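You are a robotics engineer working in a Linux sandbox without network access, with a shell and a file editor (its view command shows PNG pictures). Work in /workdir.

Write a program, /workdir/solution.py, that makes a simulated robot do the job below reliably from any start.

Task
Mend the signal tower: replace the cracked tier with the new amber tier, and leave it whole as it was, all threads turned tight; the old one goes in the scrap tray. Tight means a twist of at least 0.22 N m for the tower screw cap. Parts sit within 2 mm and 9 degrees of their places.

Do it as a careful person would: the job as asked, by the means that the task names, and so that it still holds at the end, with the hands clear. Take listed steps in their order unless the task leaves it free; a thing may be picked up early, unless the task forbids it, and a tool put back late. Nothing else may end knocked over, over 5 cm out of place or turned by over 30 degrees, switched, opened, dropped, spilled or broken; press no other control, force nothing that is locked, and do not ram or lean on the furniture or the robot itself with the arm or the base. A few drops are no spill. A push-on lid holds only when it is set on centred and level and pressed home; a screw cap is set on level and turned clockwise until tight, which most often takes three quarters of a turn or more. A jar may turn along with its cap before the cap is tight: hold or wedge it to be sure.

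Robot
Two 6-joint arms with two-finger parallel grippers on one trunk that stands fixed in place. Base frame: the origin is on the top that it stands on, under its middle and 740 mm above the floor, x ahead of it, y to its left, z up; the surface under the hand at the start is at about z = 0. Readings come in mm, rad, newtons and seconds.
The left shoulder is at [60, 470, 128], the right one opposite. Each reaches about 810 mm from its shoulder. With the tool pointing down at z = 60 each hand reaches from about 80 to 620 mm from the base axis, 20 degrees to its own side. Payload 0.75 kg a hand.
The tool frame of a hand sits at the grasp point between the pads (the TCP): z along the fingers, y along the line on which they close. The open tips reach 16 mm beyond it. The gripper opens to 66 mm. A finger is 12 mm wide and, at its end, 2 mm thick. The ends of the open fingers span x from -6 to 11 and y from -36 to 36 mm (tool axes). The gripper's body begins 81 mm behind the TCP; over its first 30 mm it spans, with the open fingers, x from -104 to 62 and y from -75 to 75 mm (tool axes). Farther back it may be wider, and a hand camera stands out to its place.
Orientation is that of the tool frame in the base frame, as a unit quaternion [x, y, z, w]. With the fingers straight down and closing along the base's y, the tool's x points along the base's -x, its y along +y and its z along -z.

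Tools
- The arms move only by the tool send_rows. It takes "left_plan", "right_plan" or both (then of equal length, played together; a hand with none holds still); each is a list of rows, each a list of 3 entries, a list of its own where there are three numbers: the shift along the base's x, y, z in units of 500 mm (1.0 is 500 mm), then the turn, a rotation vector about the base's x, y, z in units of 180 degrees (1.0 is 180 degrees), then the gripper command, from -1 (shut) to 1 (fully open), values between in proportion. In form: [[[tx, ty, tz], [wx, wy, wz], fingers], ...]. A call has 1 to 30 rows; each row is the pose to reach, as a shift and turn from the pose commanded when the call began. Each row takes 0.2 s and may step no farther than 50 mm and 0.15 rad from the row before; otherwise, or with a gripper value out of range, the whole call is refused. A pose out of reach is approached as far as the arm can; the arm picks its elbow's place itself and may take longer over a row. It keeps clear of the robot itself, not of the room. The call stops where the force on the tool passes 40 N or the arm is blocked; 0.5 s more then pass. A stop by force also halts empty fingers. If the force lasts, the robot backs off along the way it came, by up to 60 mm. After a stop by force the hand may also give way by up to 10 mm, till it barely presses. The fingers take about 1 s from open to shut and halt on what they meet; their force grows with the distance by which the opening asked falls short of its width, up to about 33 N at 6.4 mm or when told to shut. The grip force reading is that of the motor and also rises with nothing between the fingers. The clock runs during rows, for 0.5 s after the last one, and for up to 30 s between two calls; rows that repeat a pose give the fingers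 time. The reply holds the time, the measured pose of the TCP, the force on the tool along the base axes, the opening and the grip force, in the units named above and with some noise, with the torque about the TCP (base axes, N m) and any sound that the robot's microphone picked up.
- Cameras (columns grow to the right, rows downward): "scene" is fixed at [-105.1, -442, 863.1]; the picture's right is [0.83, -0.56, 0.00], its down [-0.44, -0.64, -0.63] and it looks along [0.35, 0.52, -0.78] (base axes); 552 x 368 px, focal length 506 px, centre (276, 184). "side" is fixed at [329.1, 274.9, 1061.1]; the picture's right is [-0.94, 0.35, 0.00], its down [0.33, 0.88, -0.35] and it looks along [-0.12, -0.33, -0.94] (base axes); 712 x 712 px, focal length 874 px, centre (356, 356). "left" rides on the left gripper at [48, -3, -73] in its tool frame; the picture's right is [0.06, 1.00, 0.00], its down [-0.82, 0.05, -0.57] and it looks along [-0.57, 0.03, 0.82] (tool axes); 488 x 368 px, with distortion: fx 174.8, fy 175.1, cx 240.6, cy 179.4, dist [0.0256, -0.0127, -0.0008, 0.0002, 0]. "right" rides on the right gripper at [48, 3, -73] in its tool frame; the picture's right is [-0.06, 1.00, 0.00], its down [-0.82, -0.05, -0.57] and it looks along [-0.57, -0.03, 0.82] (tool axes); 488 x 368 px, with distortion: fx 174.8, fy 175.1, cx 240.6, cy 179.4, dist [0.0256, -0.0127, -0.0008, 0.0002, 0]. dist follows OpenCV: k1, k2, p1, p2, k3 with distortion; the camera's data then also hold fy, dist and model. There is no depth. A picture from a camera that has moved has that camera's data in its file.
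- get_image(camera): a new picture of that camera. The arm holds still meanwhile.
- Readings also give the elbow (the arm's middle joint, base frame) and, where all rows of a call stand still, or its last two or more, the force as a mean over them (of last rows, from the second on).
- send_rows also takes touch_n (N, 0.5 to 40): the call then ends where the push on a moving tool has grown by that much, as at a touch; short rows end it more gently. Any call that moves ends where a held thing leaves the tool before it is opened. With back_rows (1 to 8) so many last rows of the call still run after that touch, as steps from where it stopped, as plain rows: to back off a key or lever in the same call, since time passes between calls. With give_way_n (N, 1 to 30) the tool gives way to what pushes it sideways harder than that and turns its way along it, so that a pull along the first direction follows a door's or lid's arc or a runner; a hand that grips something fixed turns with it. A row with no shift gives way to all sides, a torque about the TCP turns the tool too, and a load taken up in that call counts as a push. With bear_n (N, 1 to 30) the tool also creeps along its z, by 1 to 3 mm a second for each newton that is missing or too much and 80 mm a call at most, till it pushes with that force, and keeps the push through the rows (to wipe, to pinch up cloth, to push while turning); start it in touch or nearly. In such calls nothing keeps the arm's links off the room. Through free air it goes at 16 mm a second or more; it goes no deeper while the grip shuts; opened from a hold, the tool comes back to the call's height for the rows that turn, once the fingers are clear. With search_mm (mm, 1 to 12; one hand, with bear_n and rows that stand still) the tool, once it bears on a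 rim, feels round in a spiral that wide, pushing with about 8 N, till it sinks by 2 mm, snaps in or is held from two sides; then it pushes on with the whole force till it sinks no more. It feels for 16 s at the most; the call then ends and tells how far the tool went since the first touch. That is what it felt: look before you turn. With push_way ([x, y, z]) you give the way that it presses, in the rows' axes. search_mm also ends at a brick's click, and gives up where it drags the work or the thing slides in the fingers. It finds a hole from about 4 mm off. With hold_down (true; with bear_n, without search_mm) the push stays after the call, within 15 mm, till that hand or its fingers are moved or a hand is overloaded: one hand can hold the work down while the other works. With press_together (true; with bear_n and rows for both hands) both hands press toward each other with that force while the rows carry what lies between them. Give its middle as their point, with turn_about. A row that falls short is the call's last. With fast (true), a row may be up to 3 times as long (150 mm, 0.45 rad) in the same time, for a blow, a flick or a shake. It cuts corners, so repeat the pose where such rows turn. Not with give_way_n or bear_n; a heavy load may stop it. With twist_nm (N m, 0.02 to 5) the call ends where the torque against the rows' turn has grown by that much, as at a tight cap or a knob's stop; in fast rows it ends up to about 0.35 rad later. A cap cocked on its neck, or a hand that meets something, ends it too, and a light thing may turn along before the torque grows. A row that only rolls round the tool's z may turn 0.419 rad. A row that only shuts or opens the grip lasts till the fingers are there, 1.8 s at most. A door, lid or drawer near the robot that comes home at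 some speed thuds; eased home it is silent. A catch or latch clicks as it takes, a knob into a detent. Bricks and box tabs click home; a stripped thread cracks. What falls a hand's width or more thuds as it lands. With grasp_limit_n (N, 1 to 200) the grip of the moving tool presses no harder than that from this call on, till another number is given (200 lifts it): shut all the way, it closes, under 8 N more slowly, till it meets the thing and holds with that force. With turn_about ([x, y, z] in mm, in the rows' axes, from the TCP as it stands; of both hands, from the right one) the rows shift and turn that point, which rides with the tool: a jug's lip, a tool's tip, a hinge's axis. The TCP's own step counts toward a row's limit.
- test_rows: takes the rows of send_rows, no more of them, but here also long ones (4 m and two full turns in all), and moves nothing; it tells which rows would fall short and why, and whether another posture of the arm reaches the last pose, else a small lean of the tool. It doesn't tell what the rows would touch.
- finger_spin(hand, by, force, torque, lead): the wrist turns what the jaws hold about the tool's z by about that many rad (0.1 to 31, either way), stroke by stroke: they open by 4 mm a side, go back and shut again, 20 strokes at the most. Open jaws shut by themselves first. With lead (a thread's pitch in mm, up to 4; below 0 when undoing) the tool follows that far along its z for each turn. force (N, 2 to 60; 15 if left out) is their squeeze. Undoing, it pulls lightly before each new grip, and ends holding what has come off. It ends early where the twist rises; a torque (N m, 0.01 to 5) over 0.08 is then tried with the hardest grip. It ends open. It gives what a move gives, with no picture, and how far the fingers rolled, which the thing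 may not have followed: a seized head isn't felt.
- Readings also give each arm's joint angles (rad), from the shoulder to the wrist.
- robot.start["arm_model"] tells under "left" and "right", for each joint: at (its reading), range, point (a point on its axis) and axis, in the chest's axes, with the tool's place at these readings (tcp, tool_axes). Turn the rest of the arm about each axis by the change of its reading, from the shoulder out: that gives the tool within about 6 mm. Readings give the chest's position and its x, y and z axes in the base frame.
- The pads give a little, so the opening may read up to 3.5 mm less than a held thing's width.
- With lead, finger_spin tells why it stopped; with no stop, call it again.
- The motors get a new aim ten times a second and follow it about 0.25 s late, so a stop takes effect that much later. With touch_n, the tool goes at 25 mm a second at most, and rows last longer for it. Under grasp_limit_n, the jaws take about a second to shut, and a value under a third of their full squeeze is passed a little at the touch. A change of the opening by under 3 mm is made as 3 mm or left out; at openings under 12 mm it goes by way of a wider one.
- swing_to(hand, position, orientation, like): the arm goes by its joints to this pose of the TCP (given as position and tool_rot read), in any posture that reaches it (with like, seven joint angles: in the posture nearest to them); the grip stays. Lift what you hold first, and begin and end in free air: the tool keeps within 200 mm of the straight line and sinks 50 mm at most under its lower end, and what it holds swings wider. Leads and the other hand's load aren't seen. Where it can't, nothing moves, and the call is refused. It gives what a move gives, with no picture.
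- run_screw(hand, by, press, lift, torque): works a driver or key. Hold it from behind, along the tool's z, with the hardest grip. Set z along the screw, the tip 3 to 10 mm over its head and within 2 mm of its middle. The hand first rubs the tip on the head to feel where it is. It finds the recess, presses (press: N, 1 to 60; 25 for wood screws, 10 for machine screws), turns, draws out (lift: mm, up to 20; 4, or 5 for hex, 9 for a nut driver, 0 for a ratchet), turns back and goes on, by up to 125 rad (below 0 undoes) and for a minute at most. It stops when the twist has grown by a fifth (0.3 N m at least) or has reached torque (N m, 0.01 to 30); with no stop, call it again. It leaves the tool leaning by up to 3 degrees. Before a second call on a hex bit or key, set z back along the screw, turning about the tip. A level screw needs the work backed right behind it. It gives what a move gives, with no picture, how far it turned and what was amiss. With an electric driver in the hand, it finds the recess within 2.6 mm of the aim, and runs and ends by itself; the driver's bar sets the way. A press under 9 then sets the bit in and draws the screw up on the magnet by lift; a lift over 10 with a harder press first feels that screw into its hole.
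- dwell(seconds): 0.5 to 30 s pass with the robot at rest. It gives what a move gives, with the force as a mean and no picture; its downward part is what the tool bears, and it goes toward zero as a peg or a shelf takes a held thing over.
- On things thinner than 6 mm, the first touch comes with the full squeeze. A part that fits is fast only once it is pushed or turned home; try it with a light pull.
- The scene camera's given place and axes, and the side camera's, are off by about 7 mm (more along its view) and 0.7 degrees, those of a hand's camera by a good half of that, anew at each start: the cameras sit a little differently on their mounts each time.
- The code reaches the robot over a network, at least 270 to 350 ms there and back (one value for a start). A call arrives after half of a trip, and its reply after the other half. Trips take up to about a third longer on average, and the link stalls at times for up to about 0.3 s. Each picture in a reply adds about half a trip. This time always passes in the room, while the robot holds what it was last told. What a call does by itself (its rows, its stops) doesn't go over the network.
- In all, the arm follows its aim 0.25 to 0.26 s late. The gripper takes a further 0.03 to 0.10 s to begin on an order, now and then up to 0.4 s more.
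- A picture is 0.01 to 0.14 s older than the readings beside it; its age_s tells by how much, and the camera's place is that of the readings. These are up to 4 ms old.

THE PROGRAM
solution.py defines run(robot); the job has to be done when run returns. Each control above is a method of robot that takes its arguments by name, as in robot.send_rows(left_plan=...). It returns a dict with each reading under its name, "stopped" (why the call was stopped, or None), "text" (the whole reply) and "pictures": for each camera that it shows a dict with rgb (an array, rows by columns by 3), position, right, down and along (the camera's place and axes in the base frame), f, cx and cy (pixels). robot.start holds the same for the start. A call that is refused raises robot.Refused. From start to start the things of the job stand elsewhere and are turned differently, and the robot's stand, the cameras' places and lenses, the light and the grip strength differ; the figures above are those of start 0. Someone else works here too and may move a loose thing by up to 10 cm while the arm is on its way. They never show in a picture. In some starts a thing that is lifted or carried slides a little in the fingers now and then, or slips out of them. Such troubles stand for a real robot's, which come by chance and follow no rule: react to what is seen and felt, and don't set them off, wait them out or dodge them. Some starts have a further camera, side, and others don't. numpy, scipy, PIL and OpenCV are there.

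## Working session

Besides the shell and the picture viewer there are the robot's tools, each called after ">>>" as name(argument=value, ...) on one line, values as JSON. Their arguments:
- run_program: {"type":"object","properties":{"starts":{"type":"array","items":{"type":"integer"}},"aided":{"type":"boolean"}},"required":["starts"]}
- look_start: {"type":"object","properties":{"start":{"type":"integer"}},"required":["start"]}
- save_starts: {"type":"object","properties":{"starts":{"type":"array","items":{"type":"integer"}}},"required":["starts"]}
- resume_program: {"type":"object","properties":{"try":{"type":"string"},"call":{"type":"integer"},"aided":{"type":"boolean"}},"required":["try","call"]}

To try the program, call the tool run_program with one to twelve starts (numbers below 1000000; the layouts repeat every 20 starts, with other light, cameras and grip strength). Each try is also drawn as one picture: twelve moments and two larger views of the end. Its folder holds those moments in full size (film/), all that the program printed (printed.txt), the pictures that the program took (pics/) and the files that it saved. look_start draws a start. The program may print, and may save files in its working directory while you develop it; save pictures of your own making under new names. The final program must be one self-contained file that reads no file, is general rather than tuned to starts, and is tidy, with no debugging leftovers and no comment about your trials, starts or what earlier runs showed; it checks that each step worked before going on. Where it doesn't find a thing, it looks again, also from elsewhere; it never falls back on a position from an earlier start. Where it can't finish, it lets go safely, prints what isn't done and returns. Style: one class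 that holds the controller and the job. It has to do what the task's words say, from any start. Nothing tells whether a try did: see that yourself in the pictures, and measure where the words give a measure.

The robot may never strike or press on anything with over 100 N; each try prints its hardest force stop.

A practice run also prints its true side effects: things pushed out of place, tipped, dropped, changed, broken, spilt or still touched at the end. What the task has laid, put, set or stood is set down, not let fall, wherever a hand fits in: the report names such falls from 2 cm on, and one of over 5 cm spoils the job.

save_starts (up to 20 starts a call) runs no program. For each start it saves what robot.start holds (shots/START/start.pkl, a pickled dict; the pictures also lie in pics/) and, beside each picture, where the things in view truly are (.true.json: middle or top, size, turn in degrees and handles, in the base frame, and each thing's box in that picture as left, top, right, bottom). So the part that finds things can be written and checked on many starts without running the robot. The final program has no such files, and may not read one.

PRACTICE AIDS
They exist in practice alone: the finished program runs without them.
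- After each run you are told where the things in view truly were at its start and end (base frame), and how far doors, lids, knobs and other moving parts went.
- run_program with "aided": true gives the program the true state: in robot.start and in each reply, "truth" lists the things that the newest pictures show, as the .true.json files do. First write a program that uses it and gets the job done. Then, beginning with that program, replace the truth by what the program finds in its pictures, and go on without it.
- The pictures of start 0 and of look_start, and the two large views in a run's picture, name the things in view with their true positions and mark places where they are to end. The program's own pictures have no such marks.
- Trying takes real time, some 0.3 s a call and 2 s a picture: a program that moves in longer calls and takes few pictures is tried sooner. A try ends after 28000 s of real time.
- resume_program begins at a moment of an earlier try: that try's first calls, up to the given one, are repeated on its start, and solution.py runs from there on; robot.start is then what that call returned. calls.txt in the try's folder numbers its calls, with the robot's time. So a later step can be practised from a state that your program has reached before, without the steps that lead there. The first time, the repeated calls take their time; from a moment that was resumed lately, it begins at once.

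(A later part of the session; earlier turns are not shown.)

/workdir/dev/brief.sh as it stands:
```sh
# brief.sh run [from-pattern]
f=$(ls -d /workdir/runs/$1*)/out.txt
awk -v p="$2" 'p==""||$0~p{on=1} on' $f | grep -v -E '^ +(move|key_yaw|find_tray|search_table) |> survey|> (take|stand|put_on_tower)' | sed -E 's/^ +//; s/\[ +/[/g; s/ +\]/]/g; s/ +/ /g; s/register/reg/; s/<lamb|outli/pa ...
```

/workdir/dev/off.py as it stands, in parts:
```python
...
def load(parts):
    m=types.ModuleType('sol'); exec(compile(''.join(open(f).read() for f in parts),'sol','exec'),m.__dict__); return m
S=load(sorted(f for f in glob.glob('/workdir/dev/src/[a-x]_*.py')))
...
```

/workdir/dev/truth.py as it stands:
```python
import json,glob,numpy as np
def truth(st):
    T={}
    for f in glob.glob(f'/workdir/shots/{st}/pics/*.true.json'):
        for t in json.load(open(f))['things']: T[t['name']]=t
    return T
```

```bash
cd /workdir && bash dev/brief.sh 025_start0 "locate amber" 200 | grep -v -E "^(anchor|reg f[0-9]+ (left|right|scene) tower|looks_right True|> put_on_table)" | head -150
```

```text
locate amber table [100. -20. 0.] yaw0.0 tilt0.0 TRUE [101.0, -24.0] z0.0 key54 tilt0
locate amber table [100. -20. 0.] yaw0.0 tilt0.0 TRUE [101.0, -24.0] z0.0 key54 tilt0
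tumble left 4 16.31053177013846
> inspect left amber #27 t46
reg f11 left part q0.89 d[-0.2 -2.7 0.8] [-0.5 0.1 -0.]
inspect [99.8 -22.5 0.8] yaw54.7 tilt0.0 TRUE [101.0, -24.0] z0.0 key54 tilt0 tower [219. -46.3]
tumble left 5 19.437566077005656
> inspect left amber #30 t58
reg f12 left part q0.68 d[-1.2 -0.1 0.5] [-0.1 0. -0.]
reg f13 left part q0.56 d[-2.5 2.5 -5.4] [-0. -0. 0.]
looks_right False
reg f14 left part q0.18 d[-11.1 13.4 0.2] [0.1 0.1 8.3]
looks_right False
reg f15 left part q0.16 d[-21.8 11.7 0.3] [0.1 0. 17.8]
looks_right False
inspect [98.6 -22.5 1.3] yaw54.3 tilt0.0 TRUE [101.0, -24.0] z0.0 key54 tilt0 tower [219. -46.3]
settle #45 l [103.4 -15. 33.8] h73 l45.2 s0.651 F[0.4 -5.4 -4.] Tz-0.07 w65.9 miss[0.9 0.4 1.2][-0. -0.5 -0.1]
grip #46 -1 l [103.5 -15.1 33.8] h73 l45.1 s0.651 F[2.3 -5.2 -0.5] Tz-0.05 w52.9
check_held False grip [-16.8 -0.6 29.3] -> [367.1 -221.4 230.8] yaw96.9 tilt103.9 TRUE [364.0, -205.0] z184.0 key-79 tilt103
check_held False grip [-16.8 -0.6 29.3] -> [357.7 -162.1 62.5] yaw89.6 tilt89.1 TRUE [359.0, -145.0] z33.0 key-91 tilt89
feel #60 l [360.6 -131.8 37.1] h-57 l45.2 s0.910 F[2.1 -1.3 11.2] Tz-0.19 w52.9 miss[-0.2 1.3 -10.6][0.3 -0.2 -0.3] left 10.6 drag 4.2
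grip #61 1 l [359.6 -129. 25.] h-57 l44.1 s0.909 F[1.5 -0.4 2.] Tz-0.05 w65.9
locate amber table [348.1 -163. 26.5] yaw90.3 tilt90.0 TRUE [364.0, -147.0] z-3.0 key-90 tilt90
TUMBLE FAILED no tumble
> free_hands #67 t126
=========== RIGHTING amber
locate amber table [348. -140. 0.] yaw0.0 tilt0.0 TRUE [364.0, -147.0] z-3.0 key-90 tilt90
plan amber right -> table [160. -200. 0.] yaw75.0 tilt0.0 from [348. -140. 34.] yaw-150.0 tilt180.0
> inspect right amber #70 t126
reg f20 right part q0.17 d[22.1 0.9 -0.1] [0. 0.4 -0.]
reg f21 right part q0.23 d[23.4 17. 0.6] [0.1 0.1 -0.]
reg f22 right part q1.00 d[17.4 2. 2.2] [0.1 0. 0.3]
inspect [365.4 -115. 28.7] yaw-89.7 tilt90.0 TRUE [364.0, -147.0] z-3.0 key-90 tilt90 tower [219.3 -46.3]
plan amber right -> table [143. -180. 26.5] yaw180.0 tilt90.0 from [365.5 -135. 39.7] yaw-89.7 tilt180.0
> inspect right amber #73 t140
reg f23 right part q0.16 d[-4.1 19.7 0.3] [0.4 -0. 0.]
reg f24 right part q0.25 d[9.9 22.8 0.3] [0. 0.1 -0.]
reg f25 right part q0.49 d[-1. 1.4 -0.3] [1.7 0. 0.1]
reg f26 right part q1.00 d[-1. -2.9 0.3] [0.4 0. 0.]
inspect [364.6 -164. 29.2] yaw90.3 tilt90.0 TRUE [364.0, -147.0] z-3.0 key-90 tilt90 tower [219.3 -46.3]
plan amber left -> table [100. 120. 0.] yaw-30.0 tilt0.0 from [364.4 -130.3 39.1] yaw90.3 tilt135.0
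> inspect left amber #77 t152
reg f27 left part q0.25 d[-5.9 -16.2 -3.1] [0. 0.3 0.]
looks_right False
reg f28 left part q0.07 d[-21.7 -8.7 0.4] [0. 0. 0.]
looks_right False
reg f29 left part q0.93 d[-0.3 1.2 -0.2] [-0.2 -0. -0.1]
inspect [364.3 -162.8 28.9] yaw90.2 tilt90.0 TRUE [364.0, -147.0] z-3.0 key-90 tilt90 tower [219.3 -46.3]
settle #93 l [364.9 -128.3 37.8] h-58 l44.8 s0.911 F[-4. 7. -1.1] Tz-0.11 w65.9 miss[-0.7 -0.8 1.][-0.2 -0. -0.1]
grip #94 -1 l [365.9 -129.9 40.5] h-58 l45.3 s0.912 F[-0.2 1. 0.2] Tz-0.15 w52.5
check_held False grip [-14.9 -1.7 31.6] -> [45.7 155.4 213.2] yaw-31.3 tilt44.2 TRUE [62.0, 146.0] z190.0 key156 tilt45
check_held False grip [-14.9 -1.7 31.6] -> [98.3 118.3 44.1] yaw-30.6 tilt0.2 TRUE [101.0, 116.0] z40.0 key159 tilt1
feel #108 l [90.2 121.7 35.8] h-51 l45.3 s0.488 F[-1.7 0.6 10.1] Tz0.14 w52.5 miss[-1.1 2.6 -12.][0.7 0.2 -0.3] left 12.0 drag 1.9
grip #109 1 l [89.4 122.2 32.9] h-51 l44.8 s0.488 F[-0.3 -1. 1.1] Tz0.09 w65.9
> bring cap table #110 t217
locate cap tower [219.8 -46.3 168.] yaw-179.0 tilt0.0 TRUE [220.0, -50.0] z168.0 key-180 tilt0
plan cap right -> table [380. -80. 0.] yaw60.0 tilt0.0 from [219.8 -46.3 191.] yaw-59.0 tilt180.0
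> inspect right cap #115 t223
reg f33 right part q0.88 d[0.1 -0.4 0.4] [-0. -0.1 0.]
inspect [218.9 -47.4 168.4] yaw-179.1 tilt0.0 TRUE [220.0, -50.0] z168.0 key-180 tilt0 tower [218.8 -47.1]
settle #125 r [219. -47.1 192.3] h52 l0.4 s0.865 F[-2.8 -7.6 -4.9] Tz-0.03 w65.9 miss[-0.1 -0.4 -0.9][0.1 -0.3 -0.]
grip #126 -1 r [219. -47. 192.3] h52 l0.4 s0.865 F[-3.4 -7. -2.6] Tz0.00 w52.2
> unscrew right #126 t243
roll #127 98 r [219. -47.3 192.4] h150 l0.4 s0.865 F[-1.2 -3.5 -0.7] Tz-0.06 w52.2
feel #129 r [219. -47.2 192.4] h150 l0.5 s0.866 F[-4.2 -9.2 -14.6] Tz-0.02 w52.2 miss[0. -0.1 7.9][0.1 -0.1 -0.2] left 7.9 drag 0.0
grip #130 1 r [219.1 -47.3 194.1] h150 l0.5 s0.867 F[-1.8 -4.9 -5.1] Tz-0.01 w65.9
roll #132 -300 r [219.5 -47.4 196.] h-149 l0.5 s0.868 F[-0.8 -2.9 -2.9] Tz0.03 w65.9
settle #135 r [218.7 -46.9 192.7] h-150 l0.2 s0.864 F[-2.9 -6.8 -4.2] Tz0.03 w65.9 miss[0.2 -0.2 -1.][0.1 0.1 0.]
grip #136 -1 r [219.2 -47.3 192.6] h-150 l0.4 s0.864 F[-2.8 -7.7 -0.6] Tz0.03 w52.9
roll #138 300 r [219.6 -47.1 193.6] h149 l0.2 s0.865 F[-0.1 -2.3 -5.4] Tz-0.10 w52.9
feel #140 r [219.6 -47.1 193.6] h150 l0.2 s0.865 F[-3.2 -9.7 -15.7] Tz-0.06 w52.9 miss[0. 0. 8.][-0. 0. -0.2] left 8.0 drag 0.0
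grip #141 1 r [219.3 -47.5 197.1] h150 l0.2 s0.868 F[-2.5 -7.5 -4.8] Tz-0.03 w65.9
roll #143 -300 r [218.9 -46.9 197.7] h-149 l0.2 s0.869 F[-1. -1.6 -0.9] Tz-0.02 w65.9
settle #144 r [219. -46.9 192.] h-149 l0.4 s0.864 F[3.5 10.5 3.6] Tz-0.01 w65.9 miss[-0.2 -0.1 0.5][0. -0.4 0.2]
grip #145 -1 r [219.2 -47. 192.] h-149 l0.4 s0.864 F[0.7 4.8 -0.3] Tz0.00 w52.5
roll #147 299 r [219.4 -47.1 192.6] h149 l0.3 s0.863 F[1.9 9.3 1.9] Tz-0.05 w52.5
feel #148 r [219.4 -47.1 192.6] h150 l0.3 s0.863 F[-0.2 0. -16.7] Tz-0.06 w52.5 miss[0. 0. 8.][-0. 0. -0.4] left 8.0 drag 0.0
grip #149 1 r [219. -47.2 193.] h150 l0.5 s0.864 F[-1.6 -2. -5.8] Tz-0.04 w65.9
roll #151 -300 r [219.7 -46.7 195.3] h-149 l0.5 s0.866 F[-0.3 -0.2 -3.] Tz-0.02 w65.9
settle #154 r [218.6 -47.3 193.1] h-150 l0.2 s0.864 F[0.1 1.9 -0.6] Tz-0.02 w65.9 miss[0.3 0.2 0.3][0.1 0.2 0.2]
grip #155 -1 r [219.5 -47.3 193.2] h-150 l0.2 s0.864 F[-0.5 -1.6 -0.9] Tz-0.03 w52.2
roll #157 300 r [219.3 -47.5 194.1] h150 l0.2 s0.864 F[1.4 3.4 -0.4] Tz-0.03 w52.2
feel #159 r [219.2 -47.4 194.3] h150 l0.1 s0.865 F[-2.4 -7.4 -15.] Tz-0.05 w52.2 miss[0.1 -0.1 7.8][0.3 -0.1 -0.4] left 7.8 drag 0.0
grip #160 1 r [218.9 -48.2 195.2] h150 l0.4 s0.866 F[-2.1 -5.8 -4.9] Tz-0.04 w65.9
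roll #162 -300 r [219.1 -47.5 196.] h-150 l0.2 s0.867 F[-1.7 -3.5 -4.7] Tz0.03 w65.9
settle #165 r [218.6 -47.4 194.2] h-150 l0.3 s0.866 F[-1.4 -2.3 -2.9] Tz0.04 w65.9 miss[0.2 0.3 -0.2][0.2 -0.2 0.]
grip #166 -1 r [219.3 -47.9 194.] h-150 l0.2 s0.865 F[0.8 1.9 0.8] Tz-0.02 w52.5
roll #168 300 r [219.4 -47.7 194.8] h150 l0.1 s0.866 F[-1.2 -1.9 -0.5] Tz0.04 w52.5
feel #173 r [219.3 -48. 200.7] h150 l0.3 s0.871 F[-2.5 -7.3 -4.5] Tz0.02 w52.5 miss[0.1 0.4 2.][0.1 -0.1 -0.3] left 2.0 drag 0.0
reg f34 right part q0.82 d[-0.2 0.8 0.7] [-0.3 1.9 0.]
check_held True grip [0.7 0.5 23.8] -> [428.3 -93.7 213.9] yaw60.3 tilt7.9 TRUE [427.0, -103.0] z208.0 key155 tilt8
reg f35 right part q0.82 d[-0.1 -0.1 0.2] [-0.1 -0.3 0.]
check_held True grip [0.6 0.4 23.9] -> [379.8 -79.1 44.4] yaw60.1 tilt0.2 TRUE [379.0, -85.0] z42.0 key155 tilt2
feel #189 r [379.9 -81. 25.] h-73 l1.9 s0.844 F[-1.4 -3.4 10.3] Tz0.02 w52.5 miss[-0. 0.9 -10.][-0.1 0.1 0.] left 10.0 drag 2.9
grip #190 1 r [379. -80.7 19.1] h-72 l1.9 s0.843 F[-1.1 -1.3 5.5] Tz-0.04 w65.5
locate cap table [376. -80. 0.] yaw60.0 tilt0.0 TRUE [379.0, -86.0] z0.0 key155 tilt0
locate cap table [376. -80. 0.] yaw60.0 tilt0.0 TRUE [379.0, -86.0] z0.0 key155 tilt0
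tumble right 4 10.002395237775527
> inspect right cap #196 t405
reg f38 right part q0.76 d[1.5 -1.9 -0.3] [-0.9 0.3 -0.]
inspect [377.6 -81.7 -0.3] yaw60.0 tilt0.0 TRUE [379.0, -86.0] z0.0 key155 tilt0 tower [218.7 -47.5]
settle #203 r [377.1 -87.7 23.3] h108 l45.1 s0.660 F[-1. -1.4 0.7] Tz0.18 w65.9 miss[0.5 0.3 0.3][-0.1 -0.1 -0.]
grip #204 -1 r [377.7 -87.4 23.3] h108 l45.1 s0.660 F[-0.1 -1.3 0.] Tz0.10 w52.5
check_held False grip [12.8 0.2 20.7] -> [109.2 -184.1 218.1] yaw111.1 tilt45.1 TRUE [102.0, -179.0] z197.0 key-154 tilt45
check_held False grip [12.8 0.2 20.7] -> [146.5 -203.3 70.] yaw149.8 tilt89.6 TRUE [133.0, -195.0] z35.0 key150 tilt90
feel #218 r [128.1 -193. 31.9] h32 l45.3 s0.583 F[-1.1 -1.5 11.4] Tz-0.05 w52.5 miss[-0.6 0.5 -8.7][0. 0.5 -0.4] left 8.7 drag 3.5
grip #219 1 r [127.9 -192.8 28.9] h32 l45.3 s0.583 F[-0.7 -0.2 2.8] Tz-0.04 w65.5
locate cap table [159.8 -172.4 26.5] yaw150.4 tilt90.0 TRUE [147.0, -175.0] z-10.0 key-31 tilt90
TUMBLE FAILED no tumble
> free_hands #225 t458
=========== RIGHTING cap
locate cap table [156. -164. 0.] yaw0.0 tilt0.0 TRUE [147.0, -175.0] z-10.0 key-31 tilt90
plan cap right -> table [380. -80. 0.] yaw0.0 tilt0.0 from [156. -164. 23.] yaw-165.0 tilt180.0
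> inspect right cap #228 t458
reg f43 right part q0.33 d[7.8 -5.9 -3.3] [0.1 -0. -0.]
reg f44 right part q0.27 d[5. -6.5 -2.6] [0.1 -0. 0.]
looks_right False
reg f45 right part q0.86 d[-1.8 -12.3 -5.7] [-0.2 -0.3 -0.4]
looks_right False
reg f46 right part q0.89 d[-4.2 -12.3 -1.7] [-0.7 -1.2 -0.8]
inspect [159.6 -180.8 24.5] yaw149.2 tilt90.0 TRUE [147.0, -175.0] z-10.0 key-31 tilt90 tower [219.1 -47.3]
plan cap right -> table [382.3 -148.7 26.5] yaw105.0 tilt90.0 from [149.3 -174.7 35.5] yaw-30.8 tilt180.0
> inspect right cap #231 t471
reg f47 right part q0.47 d[-4.7 6.7 1.1] [-0. -0.1 -0.]
reg f48 right part q0.45 d[-5.9 6.2 -1.8] [0.1 -0.2 0.]
looks_right False
reg f49 right part q0.88 d[-4. 0. -3.6] [0.6 1. 0.4]
inspect [155.6 -180.8 21.1] yaw149.7 tilt90.0 TRUE [147.0, -175.0] z-10.0 key-31 tilt90 tower [219.1 -47.3]
settle #238 r [145.3 -174.8 31.7] h76 l0.3 s0.536 F[-0.7 -0.4 -0.8] Tz0.03 w65.5 miss[-0.1 0.1 0.4][0.1 -0.3 -0.3]
grip #239 -1 r [145. -174.3 31.8] h76 l0.3 s0.536 F[1.9 2.1 1.5] Tz-0.01 w52.2
check_held False grip [12.4 0.2 10.6] -> [373.3 -107.3 225.3] yaw104.6 tilt90.6 TRUE [371.0, -105.0] z192.0 key-74 tilt91
check_held False grip [12.4 0.2 10.6] -> [380.3 -147.7 70.8] yaw104.5 tilt89.9 TRUE [378.0, -145.0] z37.0 key-76 tilt90
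feel #254 r [378.6 -136.5 34.] h59 l0.5 s0.780 F[-0.8 0.9 14.2] Tz0.03 w52.2 miss[0.7 -0.2 -5.9][-0.2 -0.1 0.] left 5.9 drag 4.5
grip #255 1 r [378.6 -136.4 28.8] h59 l0.6 s0.780 F[2.1 1.2 3.7] Tz-0.01 w65.9
locate cap table [382.3 -148.7 26.5] yaw105.0 tilt90.0 TRUE [367.0, -148.0] z-2.0 key-75 tilt90
plan cap right -> table [360. 20. 0.] yaw90.0 tilt0.0 from [376.2 -125.6 32.2] yaw-75.0 tilt135.0
> inspect right cap #261 t526
reg f52 right part q0.14 d[-8.1 7.3 0.6] [-0. -0. 0.]
reg f53 right part q0.14 d[-11.1 8. -0.1] [0. 0. 0.]
looks_right False
reg f54 right part q0.76 d[-12.1 -3.3 4.6] [0.1 0. 0.3]
inspect [370.2 -152. 31.1] yaw105.2 tilt90.0 TRUE [367.0, -148.0] z-2.0 key-75 tilt90 tower [218.6 -47.2]
plan cap right -> table [360. 20. 0.] yaw90.0 tilt0.0 from [363.9 -129. 36.8] yaw-74.8 tilt135.0
> inspect right cap #264 t537
reg f55 right part q0.16 d[2.5 10.1 0.4] [-0. -0. 0.]
reg f56 right part q0.16 d[1.4 11.4 -0.3] [-0. 0. 0.]
looks_right False
reg f57 right part q0.76 d[1.3 -0.3 -3.8] [0.4 0.1 1.4]
inspect [371.5 -152.4 27.3] yaw106.7 tilt90.0 TRUE [367.0, -148.0] z-2.0 key-75 tilt90 tower [218.6 -47.2]
settle #269 r [364.2 -129.4 32.4] h43 l44.9 s0.902 F[2.9 5.1 0.5] Tz0.02 w65.9 miss[0.4 -0.1 0.6][-0.1 -0.1 0.3]
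```

View /workdir/runs/025_start0/film.png

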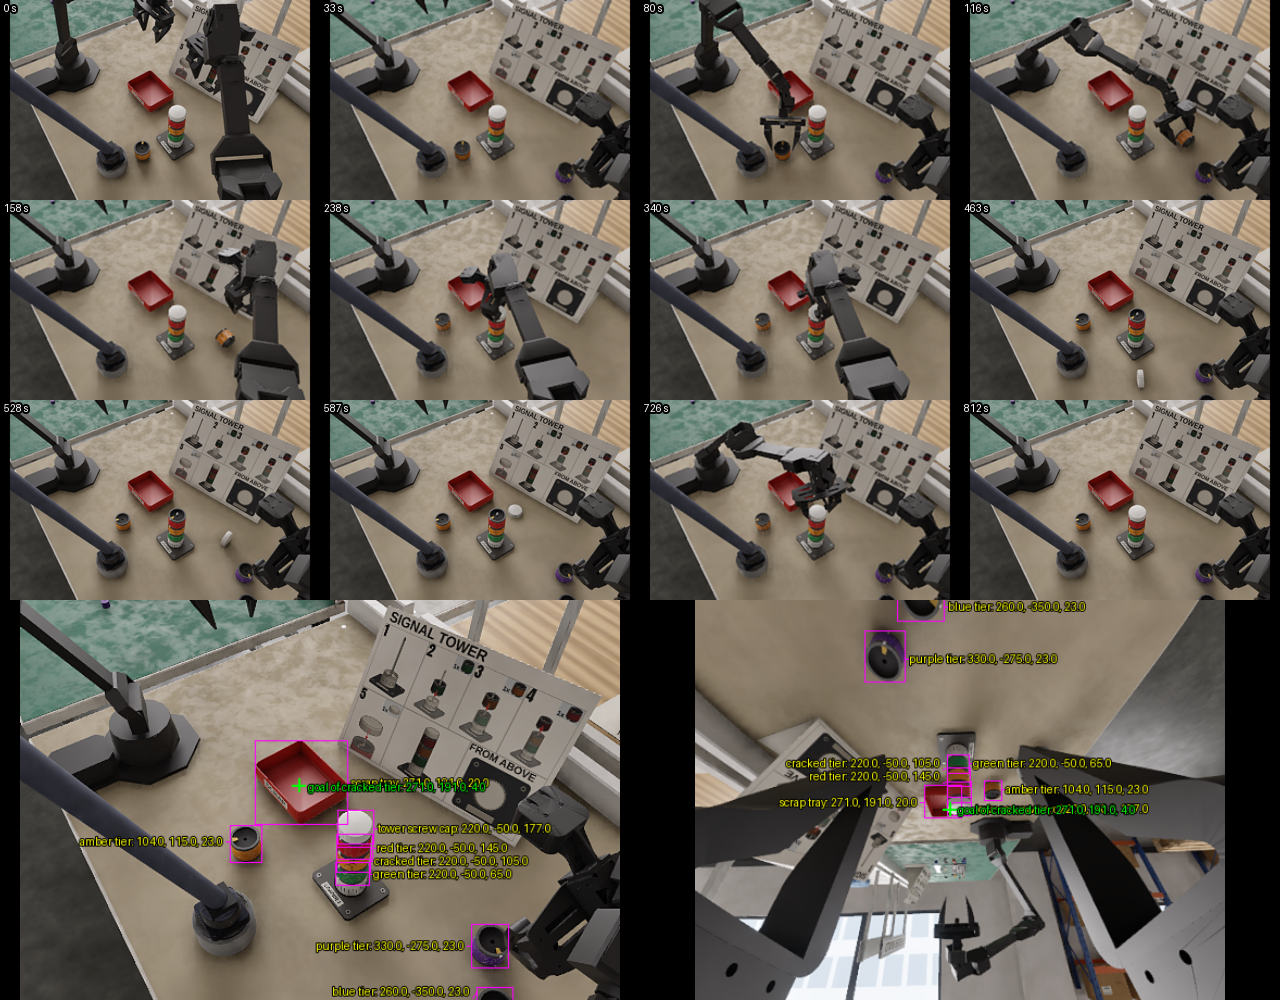

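```bash
cd /workdir && bash dev/brief.sh 025_start0 "> bring cap tower" 200 | grep -v -E "^(reg f[0-9]+ (left|right|scene) tower|looks_right True|> put_on_table)" | tail -n +8 | grep -A22 -B3 -E "torque grew" | cut -c1-190; bash dev/brief.sh 025_start2 "locate amber" 170 | grep -E "^(tumble|TUMBLE|FAILED|====|plan|inspect|locate|#|EXC|feel.*left [0-9.]+ drag [1-9])"; python3 - <<'EOF'
import pickle
s,rec=pickle.load(open('/workdir/runs/025_start0/log.pkl','rb')); last=None
for i,(k,kw,r) in enumerate(rec):
    for t in r.get('truth') or []:
        if t['name']=='scrap tray' and t['centre']!=last: last=t['centre']; print(i+1,k,t['centre'],t['yaw'])
EOF
```

```text
roll #356 300 l [217.6 -46.7 190.7] h149 l0.3 s0.990 F[-2.6 11.4 -5.] Tz-0.03 w65.9
settle #364 l [218.4 -45.9 194.2] h149 l0.5 s0.990 F[-1.7 5.6 -0.9] Tz0.02 w65.9 miss[0. -0.4 -2.9][0.4 0.3 -0.]
grip #365 -1 l [217.5 -45.9 194.2] h149 l0.6 s0.989 F[4.3 -11.8 13.7] Tz0.01 w52.5
# 366 send_rows {'twist_nm': 0.15} t777.4 STOP stopped in row 13 (left hand): the torque grew by the amount asked; the commanded pose is now the measured one | left joints allow a turn about
anchor #367 t778.5 l [218.2 -46.8 194.1] h56 l0.4 s0.992 F[-5.1 16.7 -4.6] Tz0.04 w52.5 lag [-0. 1.4 -0.3 0.1 0.4 -0.]
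roll #367 -300 l [218.2 -46.8 194.1] h56 l0.4 s0.992 F[-5.1 16.7 -4.6] Tz0.04 w52.5
grip #368 1 l [218.6 -46.9 196.1] h56 l0.6 s0.993 F[2.2 -5.6 3.9] Tz-0.04 w65.5
roll #369 4 l [219. -47.3 186.6] h60 l0.1 s0.990 F[-1.7 5.5 -4.8] Tz-0.02 w65.5
settle #377 l [218.8 -47. 184.5] h60 l0.4 s0.990 F[-1.1 3.7 -4.1] Tz0.01 w65.5 miss[-0.4 0.7 6.5][-0.4 -0. 0.]
grip #378 -1 l [218.6 -47.1 185.] h60 l0.7 s0.992 F[0.2 1.2 -6.5] Tz-0.01 w52.5
roll #379 -3 l [218.6 -46.9 184.9] h60 l0.4 s0.990 F[-5.5 13.2 -14.3] Tz0.72 w52.5
grip #380 1 l [219. -46.9 185.5] h57 l0.4 s0.991 F[-0.9 1.7 -4.1] Tz0.03 w65.5
> inspect left cap #380 t801
reg f68 left part q0.88 d[-0.4 0.1 0.7] [0.1 0.1 -0.]
inspect [217.9 -45.8 168.7] yaw-179.2 tilt0.0 TRUE [220.0, -50.0] z168.0 key67 tilt0 tower [218.3 -45.9]
> free_hands #383 t806
anchor #385 t812.3 l [230. 341.1 330.6] h-68 l22.1 s0.705 F[0.4 -0.8 2.3] Tz0.08 w65.5 lag [-0.3 -0.3 0.1 0. -0.1 -0.3]
locate amber table [172. -144. 0.] yaw0.0 tilt0.0 TRUE [173.0, -144.0] z0.0 key-67 tilt0
locate amber table [172. -144. 0.] yaw0.0 tilt0.0 TRUE [173.0, -144.0] z0.0 key-67 tilt0
tumble right 4 11.025806121917382
inspect [173.9 -146.4 1.6] yaw-66.3 tilt0.0 TRUE [173.0, -144.0] z0.0 key-67 tilt0 tower [169.1 -49.2]
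tumble right 4 11.090361484651817
inspect [174. -146. 1.7] yaw-66.5 tilt0.0 TRUE [173.0, -144.0] z0.0 key-67 tilt0 tower [169.1 -49.2]
feel #50 r [372.3 -187.4 37.7] h-45 l46.1 s0.801 F[-3.9 -3.4 9.9] Tz0.21 w52.6 miss[0.5 0.5 -13.7][-0.5 -0.3 0.3] left 13.7 drag 2.3
=========== RIGHTING amber
locate amber table [360. -188. 0.] yaw0.0 tilt0.0 TRUE [360.0, -178.0] z-11.0 key150 tilt90
plan amber right -> table [120. -200. 0.] yaw105.0 tilt0.0 from [360. -188. 34.] yaw-165.0 tilt180.0
inspect [340. -167.7 29.4] yaw-29.9 tilt90.0 TRUE [360.0, -178.0] z-11.0 key150 tilt90 tower [169.9 -49.3]
plan amber right -> table [100. -200. -0.] yaw180.0 tilt0.0 from [369.2 -184.4 39.3] yaw-29.9 tilt135.0
inspect [341.9 -168.5 30.4] yaw-30.0 tilt90.0 TRUE [360.0, -178.0] z-11.0 key150 tilt90 tower [169.9 -49.3]
feel #81 r [108.9 -200.2 36.3] h-34 l45.1 s0.549 F[1.9 -2. 9.8] Tz0.09 w52.7 miss[1. -0.2 -11.7][-0. -0.3 0.1] left 11.7 drag 2.7
locate cap tower [169.7 -49.4 168.] yaw-180.0 tilt0.0 TRUE [170.0, -50.0] z168.0 key-180 tilt0
plan cap right -> table [300. -160. 0.] yaw90.0 tilt0.0 from [169.7 -49.4 191.] yaw-45.0 tilt180.0
inspect [169. -49.9 168.2] yaw179.9 tilt0.0 TRUE [170.0, -50.0] z168.0 key-180 tilt0 tower [168.9 -49.7]
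feel #97 r [169.2 -49.2 192.1] h150 l0.4 s0.840 F[-1.5 -7.4 -14.4] Tz-0.03 w52.9 miss[0.1 0. 8.][0. 0. -0.] left 8.0 drag 2.7
feel #112 r [169. -49.6 191.6] h150 l0.8 s0.842 F[-0.1 -7.2 -16.6] Tz-0.06 w52.4 miss[0. 0. 8.][0.3 -0.1 -0.3] left 8.0 drag 2.7
feel #123 r [168.8 -49.7 193.6] h150 l0.3 s0.841 F[-3.8 -6.8 -13.7] Tz-0.07 w52.1 miss[-0. 0. 7.9][0.1 0.1 -0.4] left 7.9 drag 2.7
feel #131 r [168.9 -49.6 192.1] h150 l0.8 s0.842 F[-3. -10. -15.4] Tz-0.04 w52.7 miss[0. -0.2 8.][0.5 -0.2 -0.3] left 8.0 drag 2.7
feel #146 r [168.5 -49.8 200.9] h150 l0.4 s0.847 F[-0.7 -2.5 -5.] Tz0.00 w52.6 miss[0.4 0.5 1.4][0.1 -0.1 -0.3] left 1.4 drag 2.7
feel #161 r [301.4 -159.5 24.5] h-37 l1.0 s0.664 F[-0.6 0.9 13.] Tz0.06 w52.6 miss[-1. -0.7 -9.8][-0.3 0.2 -0.3] left 9.8 drag 4.2
locate cap table [304. -156. 0.] yaw90.3 tilt0.0 TRUE [301.0, -160.0] z0.0 key176 tilt0
locate cap table [304. -156. 0.] yaw90.3 tilt0.0 TRUE [301.0, -160.0] z0.0 key176 tilt0
tumble right 4 14.446678100171258
inspect [300.6 -160.7 -0.1] yaw90.3 tilt0.0 TRUE [301.0, -160.0] z0.0 key176 tilt0 tower [169.1 -50.3]
feel #191 r [452.9 -209.3 35.3] h-48 l45.0 s0.912 F[2.8 -0.1 9.6] Tz0.13 w52.5 miss[-0.7 1.2 -12.5][0. -0.2 -0.1] left 12.5 drag 3.1
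locate cap table [448.2 -183.5 26.5] yaw-29.9 tilt90.0 TRUE [440.0, -206.0] z-10.0 key-29 tilt90
TUMBLE FAILED no tumble
=========== RIGHTING cap
locate cap table [456. -188. 0.] yaw0.0 tilt0.0 TRUE [440.0, -206.0] z-10.0 key-29 tilt90
plan cap right -> table [300. -160. 0.] yaw15.0 tilt0.0 from [456. -188. 23.] yaw-150.0 tilt180.0
inspect [432.4 -200.3 23.6] yaw-29.8 tilt90.0 TRUE [440.0, -206.0] z-10.0 key-29 tilt90 tower [169. -50.3]
plan cap right -> table [320. -180. -0.] yaw165.0 tilt0.0 from [453.2 -212.2 29.3] yaw150.2 tilt135.0
inspect [433.2 -199.2 26.] yaw-30.7 tilt90.0 TRUE [440.0, -206.0] z-10.0 key-29 tilt90 tower [169. -50.3]
feel #225 r [325.2 -181.3 26.5] h142 l45.5 s0.788 F[1.4 0. 8.8] Tz0.12 w52.0 miss[0.5 -0.2 -12.][0.1 -0.2 -0.] left 12.0 drag 2.6
locate cap table [324. -176. 0.] yaw165.0 tilt0.0 TRUE [323.0, -180.0] z0.0 key-161 tilt0
plan cap right -> tower [169.1 -50.3 168.] yaw104.9 tilt0.0 from [324. -176. 23.] yaw-90.0 tilt180.0
inspect [321.8 -182.7 1.1] yaw165.0 tilt0.0 TRUE [323.0, -180.0] z0.0 key-161 tilt0 tower [169.1 -50.3]
feel #263 r [167.8 -51.5 192.9] h-45 l1.0 s0.832 F[2.5 2.3 12.] Tz-0.05 w52.3 miss[-0. 0.1 -5.3][-0.1 -0. -0.1] left 5.3 drag 3.2
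# 265 send_rows {'twist_nm': 0.15} t519.4 None | right joints allow a turn about the tool's z of: [0.349, -5.585]
# 274 send_rows {'twist_nm': 0.15} t543.2 None | right joints allow a turn about the tool's z of: [1.396, -4.538]
# 275 send_rows {'twist_nm': 0.15} t545.6 None | right joints allow a turn about the tool's z of: [0.349, -5.585]
# 288 send_rows {'twist_nm': 0.15} t574.1 None | right joints allow a turn about the tool's z of: [1.396, -4.538]
# 289 send_rows {'twist_nm': 0.15} t576.5 None | right joints allow a turn about the tool's z of: [0.349, -5.585]
# 297 send_rows {'twist_nm': 0.15} t599.4 None | right joints allow a turn about the tool's z of: [1.396, -4.538]
# 298 send_rows {'twist_nm': 0.15} t601.8 None | right joints allow a turn about the tool's z of: [0.349, -5.76]
# 303 send_rows {'twist_nm': 0.15} t617.3 STOP stopped in row 11 (right hand): the torque grew by the amount asked; the commanded pose is now the measured one | right joi
inspect [168.2 -50.6 168.4] yaw179.8 tilt0.0 TRUE [170.0, -50.0] z168.0 key131 tilt0 tower [168. -50.3]
1 swing_to [270.0, 190.0, 20.0] -87.0
40 send_rows [270.0, 190.0, 21.0] -87.0
41 send_rows [270.0, 189.0, 22.0] -87.0
43 send_rows [270.0, 189.0, 21.0] -87.0
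44 send_rows [271.0, 191.0, 20.0] -87.0
```

```bash
cd /workdir && cat > dev/r2.py <<'EOF'
from off import *
run,a,b=sys.argv[1],int(sys.argv[2]),int(sys.argv[3])
start,rec=pickle.load(open(f'/workdir/runs/{run}/log.pkl','rb'))
h=sys.argv[4]
for i,(k,kw,r) in enumerate(rec):
    if a<=i+1<=b and k!='get_image':
        p=kw.get(h+'_plan'); q=np.array(r[h+'_tool_rot']); z=S.Rotation.from_quat(q).as_matrix()[:,2]
        print(i+1,k[:5],'%.1f'%r['time'],len(p) if p else '',np.array(p[-1][0])*500 if p else np.array(kw.get('position')),np.array(p[-1][1])*180 if p else '',np.array(r[h+'_position']),np.degrees(r[h+'_joint angles'])[[0,1,3,4,5,6]].round(1),'T',np.array(r[h+'_wrist_torque']),'%.2f'%(-z@r[h+'_wrist_torque']))
EOF
cd dev; python3 r2.py 025_start0 355 381 left; python3 r2.py 025_start2 302 316 right
```

```text
355 send_ 753.0 30 [0. 0. 0.] [  -0.46  -10.32 -122.38] [212.6 -58.5 190.1] [ 73.3  44.7  27.9   1.7 104.4  84.2] T [ 0.04 -0.05 -0.04] -0.04
356 send_ 755.4 8 [0. 0. 0.] [ 0.24  5.32 63.02] [212.4 -57.9 190.5] [ 73.3  44.6  27.9   1.7 104.6 147.3] T [-0.21 -0.13 -0.03] -0.04
357 send_ 757.5 6 [ 0.49  0.29 -1.68] [ 0.43 -0.29 -0.52] [212.7 -57.2 195.9] [ 73.3  44.6  26.9   1.6 105.2 147.7] T [-0.05  0.07  0.02] 0.02
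358 send_ 759.5 6 [-1.02  0.19 -0.27] [-0.08  0.31 -0.27] [213.4 -58.  187.2] [ 73.3  44.8  28.3   1.5 104.3 147.1] T [ 0.02 -0.04  0.03] 0.03
359 send_ 761.6 6 [ 0.61 -0.39  1.84] [-0.16 -0.31  0.14] [213.4 -57.5 195. ] [ 73.3  44.6  27.1   1.4 104.9 147.1] T [-0.21  0.03 -0.02] -0.02
360 send_ 763.6 6 [-0.03  0.54 -1.85] [ 0.26  0.1  -0.06] [213.2 -57.1 194. ] [ 73.3  44.6  27.2   1.4 105.1 147.1] T [ 0.01 -0.06  0.  ] -0.00
361 send_ 765.7 6 [-0.07 -0.04  0.01] [ 0.04 -0.01  0.09] [213.2 -57.1 194. ] [ 73.3  44.6  27.2   1.4 105.1 147.1] T [-0.01 -0.07  0.01] 0.01
362 send_ 767.8 6 [0. 0. 0.] [0. 0. 0.] [213.2 -57.1 194. ] [ 73.3  44.6  27.2   1.4 105.1 147.1] T [ 0.02 -0.04  0.03] 0.03
363 send_ 769.8 6 [0. 0. 0.] [0. 0. 0.] [213.2 -57.1 194. ] [ 73.3  44.6  27.2   1.4 105.1 147.1] T [ 0.03 -0.08  0.01] 0.01
364 send_ 771.9 6 [0. 0. 0.] [0. 0. 0.] [213.2 -57.1 194. ] [ 73.3  44.6  27.2   1.4 105.1 147.1] T [ 0.02 -0.06  0.02] 0.02
365 send_ 773.8 2 [0. 0. 0.] [0. 0. 0.] [212.3 -57.1 194.1] [ 73.4  44.3  27.9   1.5 104.7 147.1] T [0.45 0.35 0.01] 0.03
366 send_ 777.4 30 [-0.   -0.05 -0.66] [  0.12   9.32 122.8 ] [213.  -58.  193.9] [ 73.3  45.   26.5   1.6 105.4  53.6] T [-0.59  0.07 -0.46] -0.46
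367 swing 778.5  [212.75 -57.14 206.38]  [213.  -58.  193.9] [ 73.3  45.3  25.9   1.6 105.8  53.7] T [-0.64  0.02  0.04] 0.03
368 send_ 779.9 2 [0. 0. 0.] [0. 0. 0.] [213.4 -58.1 196. ] [ 73.3  45.4  25.3   1.5 106.1  53.7] T [ 0.17  0.11 -0.04] -0.03
369 send_ 781.0 1 [0. 0. 0.] [0.   0.35 4.24] [213.8 -58.5 186.4] [ 73.3  45.6  26.9   1.5 105.1  57.7] T [-0.2  -0.02 -0.02] -0.02
370 send_ 783.0 6 [0.13 1.71 2.78] [-0.23 -0.12 -0.07] [213.2 -57.8 189.3] [ 73.3  45.6  26.3   1.5 105.7  57.8] T [0.08 0.09 0.  ] 0.01
371 send_ 785.1 6 [-0.39 -0.09 -0.12] [-0.21 -0.05  0.03] [213.7 -58.3 181.8] [ 73.3  45.7  27.6   1.4 104.9  57.8] T [ 0.19  0.13 -0.02] -0.01
372 send_ 787.2 6 [ 0.43 -0.16  1.06] [ 0.06 -0.03 -0.04] [213.6 -58.2 184.1] [ 73.3  45.6  27.4   1.4 105.   57.8] T [-0.18 -0.01  0.  ] -0.00
373 send_ 789.2 6 [-0.04 -0.11  0.04] [-0.02 -0.01  0.  ] [213.6 -58.2 184.1] [ 73.3  45.6  27.4   1.4 105.   57.8] T [-0.18  0.01 -0.01] -0.01
374 send_ 791.3 6 [0. 0. 0.] [0. 0. 0.] [213.6 -58.2 184.1] [ 73.3  45.6  27.4   1.4 105.   57.8] T [-0.22  0.   -0.01] -0.01
375 send_ 793.3 6 [0. 0. 0.] [0. 0. 0.] [213.6 -58.2 184.1] [ 73.3  45.6  27.4   1.4 105.   57.8] T [-0.21 -0.01 -0.02] -0.02
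376 send_ 795.4 6 [0. 0. 0.] [0. 0. 0.] [213.6 -58.2 184.1] [ 73.3  45.6  27.4   1.4 105.   57.8] T [-0.18  0.    0.01] 0.01
377 send_ 797.4 6 [0. 0. 0.] [0. 0. 0.] [213.6 -58.2 184.2] [ 73.3  45.6  27.3   1.4 105.   57.8] T [-0.23  0.    0.01] 0.01
378 send_ 798.9 2 [0. 0. 0.] [0. 0. 0.] [213.4 -58.3 184.7] [ 73.3  46.1  26.2   1.5 105.8  57.8] T [-0.14  0.06 -0.01] -0.01
379 send_ 799.9 1 [0. 0. 0.] [ 0.01 -0.27 -2.99] [213.4 -58.1 184.6] [ 73.3  45.6  27.2   1.5 105.1  57.8] T [-0.41  0.04  0.72] 0.72
380 send_ 801.4 2 [0. 0. 0.] [0. 0. 0.] [213.8 -58.1 185.2] [ 73.3  45.6  27.    1.3 105.2  55. ] T [-0.23  0.04  0.03] 0.03
381 send_ 803.9 8 [-0.57  1.43 61.1 ] [-9.12 -2.74  0.15] [213.1 -58.9 244.6] [ 73.3  38.5  29.1   1.4 100.8  55. ] T [ 0.22 -0.01  0.02] 0.01
302 send_ 614.0 2 [0. 0. 0.] [0. 0. 0.] [170.7 -49.  188.6] [  75.6   15.    77.7   -0.8   87.2 -146.3] T [0.24 0.03 0.  ] -0.00
303 send_ 617.3 30 [ 0.01  0.02 -0.66] [ -2.4   -3.35 123.09] [170.8 -49.3 188.4] [ 75.6  15.   77.8  -0.8  87.2 -64.9] T [-0.04  0.02 -0.29] -0.29
304 swing 618.3  [170.08 -49.17 200.51]  [170.8 -49.3 188.4] [ 75.6  15.   77.7  -0.8  87.2 -65. ] T [ 0.5  -0.34  0.01] 0.00
305 send_ 619.7 2 [0. 0. 0.] [0. 0. 0.] [170.8 -49.7 188.4] [ 75.6  15.   77.7  -0.8  87.4 -65. ] T [ 0.2  -0.1   0.02] 0.02
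306 send_ 620.9 2 [0. 0. 0.] [ 0.17  0.23 -8.77] [170.8 -49.9 188.4] [ 75.6  15.   77.7  -0.8  87.4 -56.5] T [ 0.2  -0.07  0.05] 0.05
307 send_ 622.1 2 [-1.5   1.45  0.02] [0.42 0.48 0.39] [169.9 -47.7 188.4] [ 75.6  15.   77.7  -0.5  86.8 -56.4] T [-0.24 -0.04  0.  ] 0.00
308 send_ 623.3 2 [ 0.12 -1.78 -0.04] [-0.43 -0.1  -0.09] [169.8 -47.8 188.4] [ 75.6  15.   77.7  -0.5  86.9 -56.4] T [ 0.14 -0.08  0.03] 0.03
309 send_ 624.5 2 [-0.25 -0.67 -3.13] [-0.14  0.04  0.  ] [169.3 -49.5 185. ] [ 75.6  15.   78.3  -0.5  86.7 -56.4] T [ 0.15 -0.06  0.08] 0.08
310 send_ 625.7 2 [0.3  1.41 3.91] [ 0.25 -0.08 -0.01] [169.5 -49.4 189.3] [ 75.6  15.   77.5  -0.5  87.6 -56.4] T [ 0.21 -0.11  0.01] 0.01
311 send_ 626.9 2 [ 0.03 -0.58 -2.97] [-0.12  0.03  0.01] [169.7 -49.  189.3] [ 75.6  15.   77.6  -0.5  87.4 -56.4] T [-0.21  0.01  0.01] 0.01
312 send_ 628.1 2 [ 0.08 -0.05 -0.66] [-0.02 -0.01 -0.05] [169.7 -49.  189.3] [ 75.6  15.   77.6  -0.5  87.4 -56.4] T [-0.18 -0.01  0.  ] 0.00
313 send_ 629.3 2 [-0.   -0.02 -0.65] [0. 0. 0.] [169.6 -48.9 187.9] [ 75.6  15.   77.8  -0.5  87.1 -56.4] T [-0.24  0.01  0.01] 0.01
314 send_ 630.9 2 [0. 0. 0.] [0. 0. 0.] [169.8 -48.6 187.6] [ 75.6  15.   77.9  -0.5  87.  -56.4] T [-0.33  0.22  0.  ] 0.00
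315 send_ 631.9 1 [0. 0. 0.] [ 0.04  0.08 -3.  ] [169.9 -48.6 187.6] [ 75.6  15.   77.9  -0.5  86.9 -54.7] T [-0.2   0.18  0.3 ] 0.30
316 send_ 632.9 1 [0. 0. 0.] [ 0.04  0.08 -3.  ] [169.9 -48.6 187.6] [ 75.6  15.   77.9  -0.5  86.9 -51.8] T [-0.29  0.19  0.37] 0.37
```

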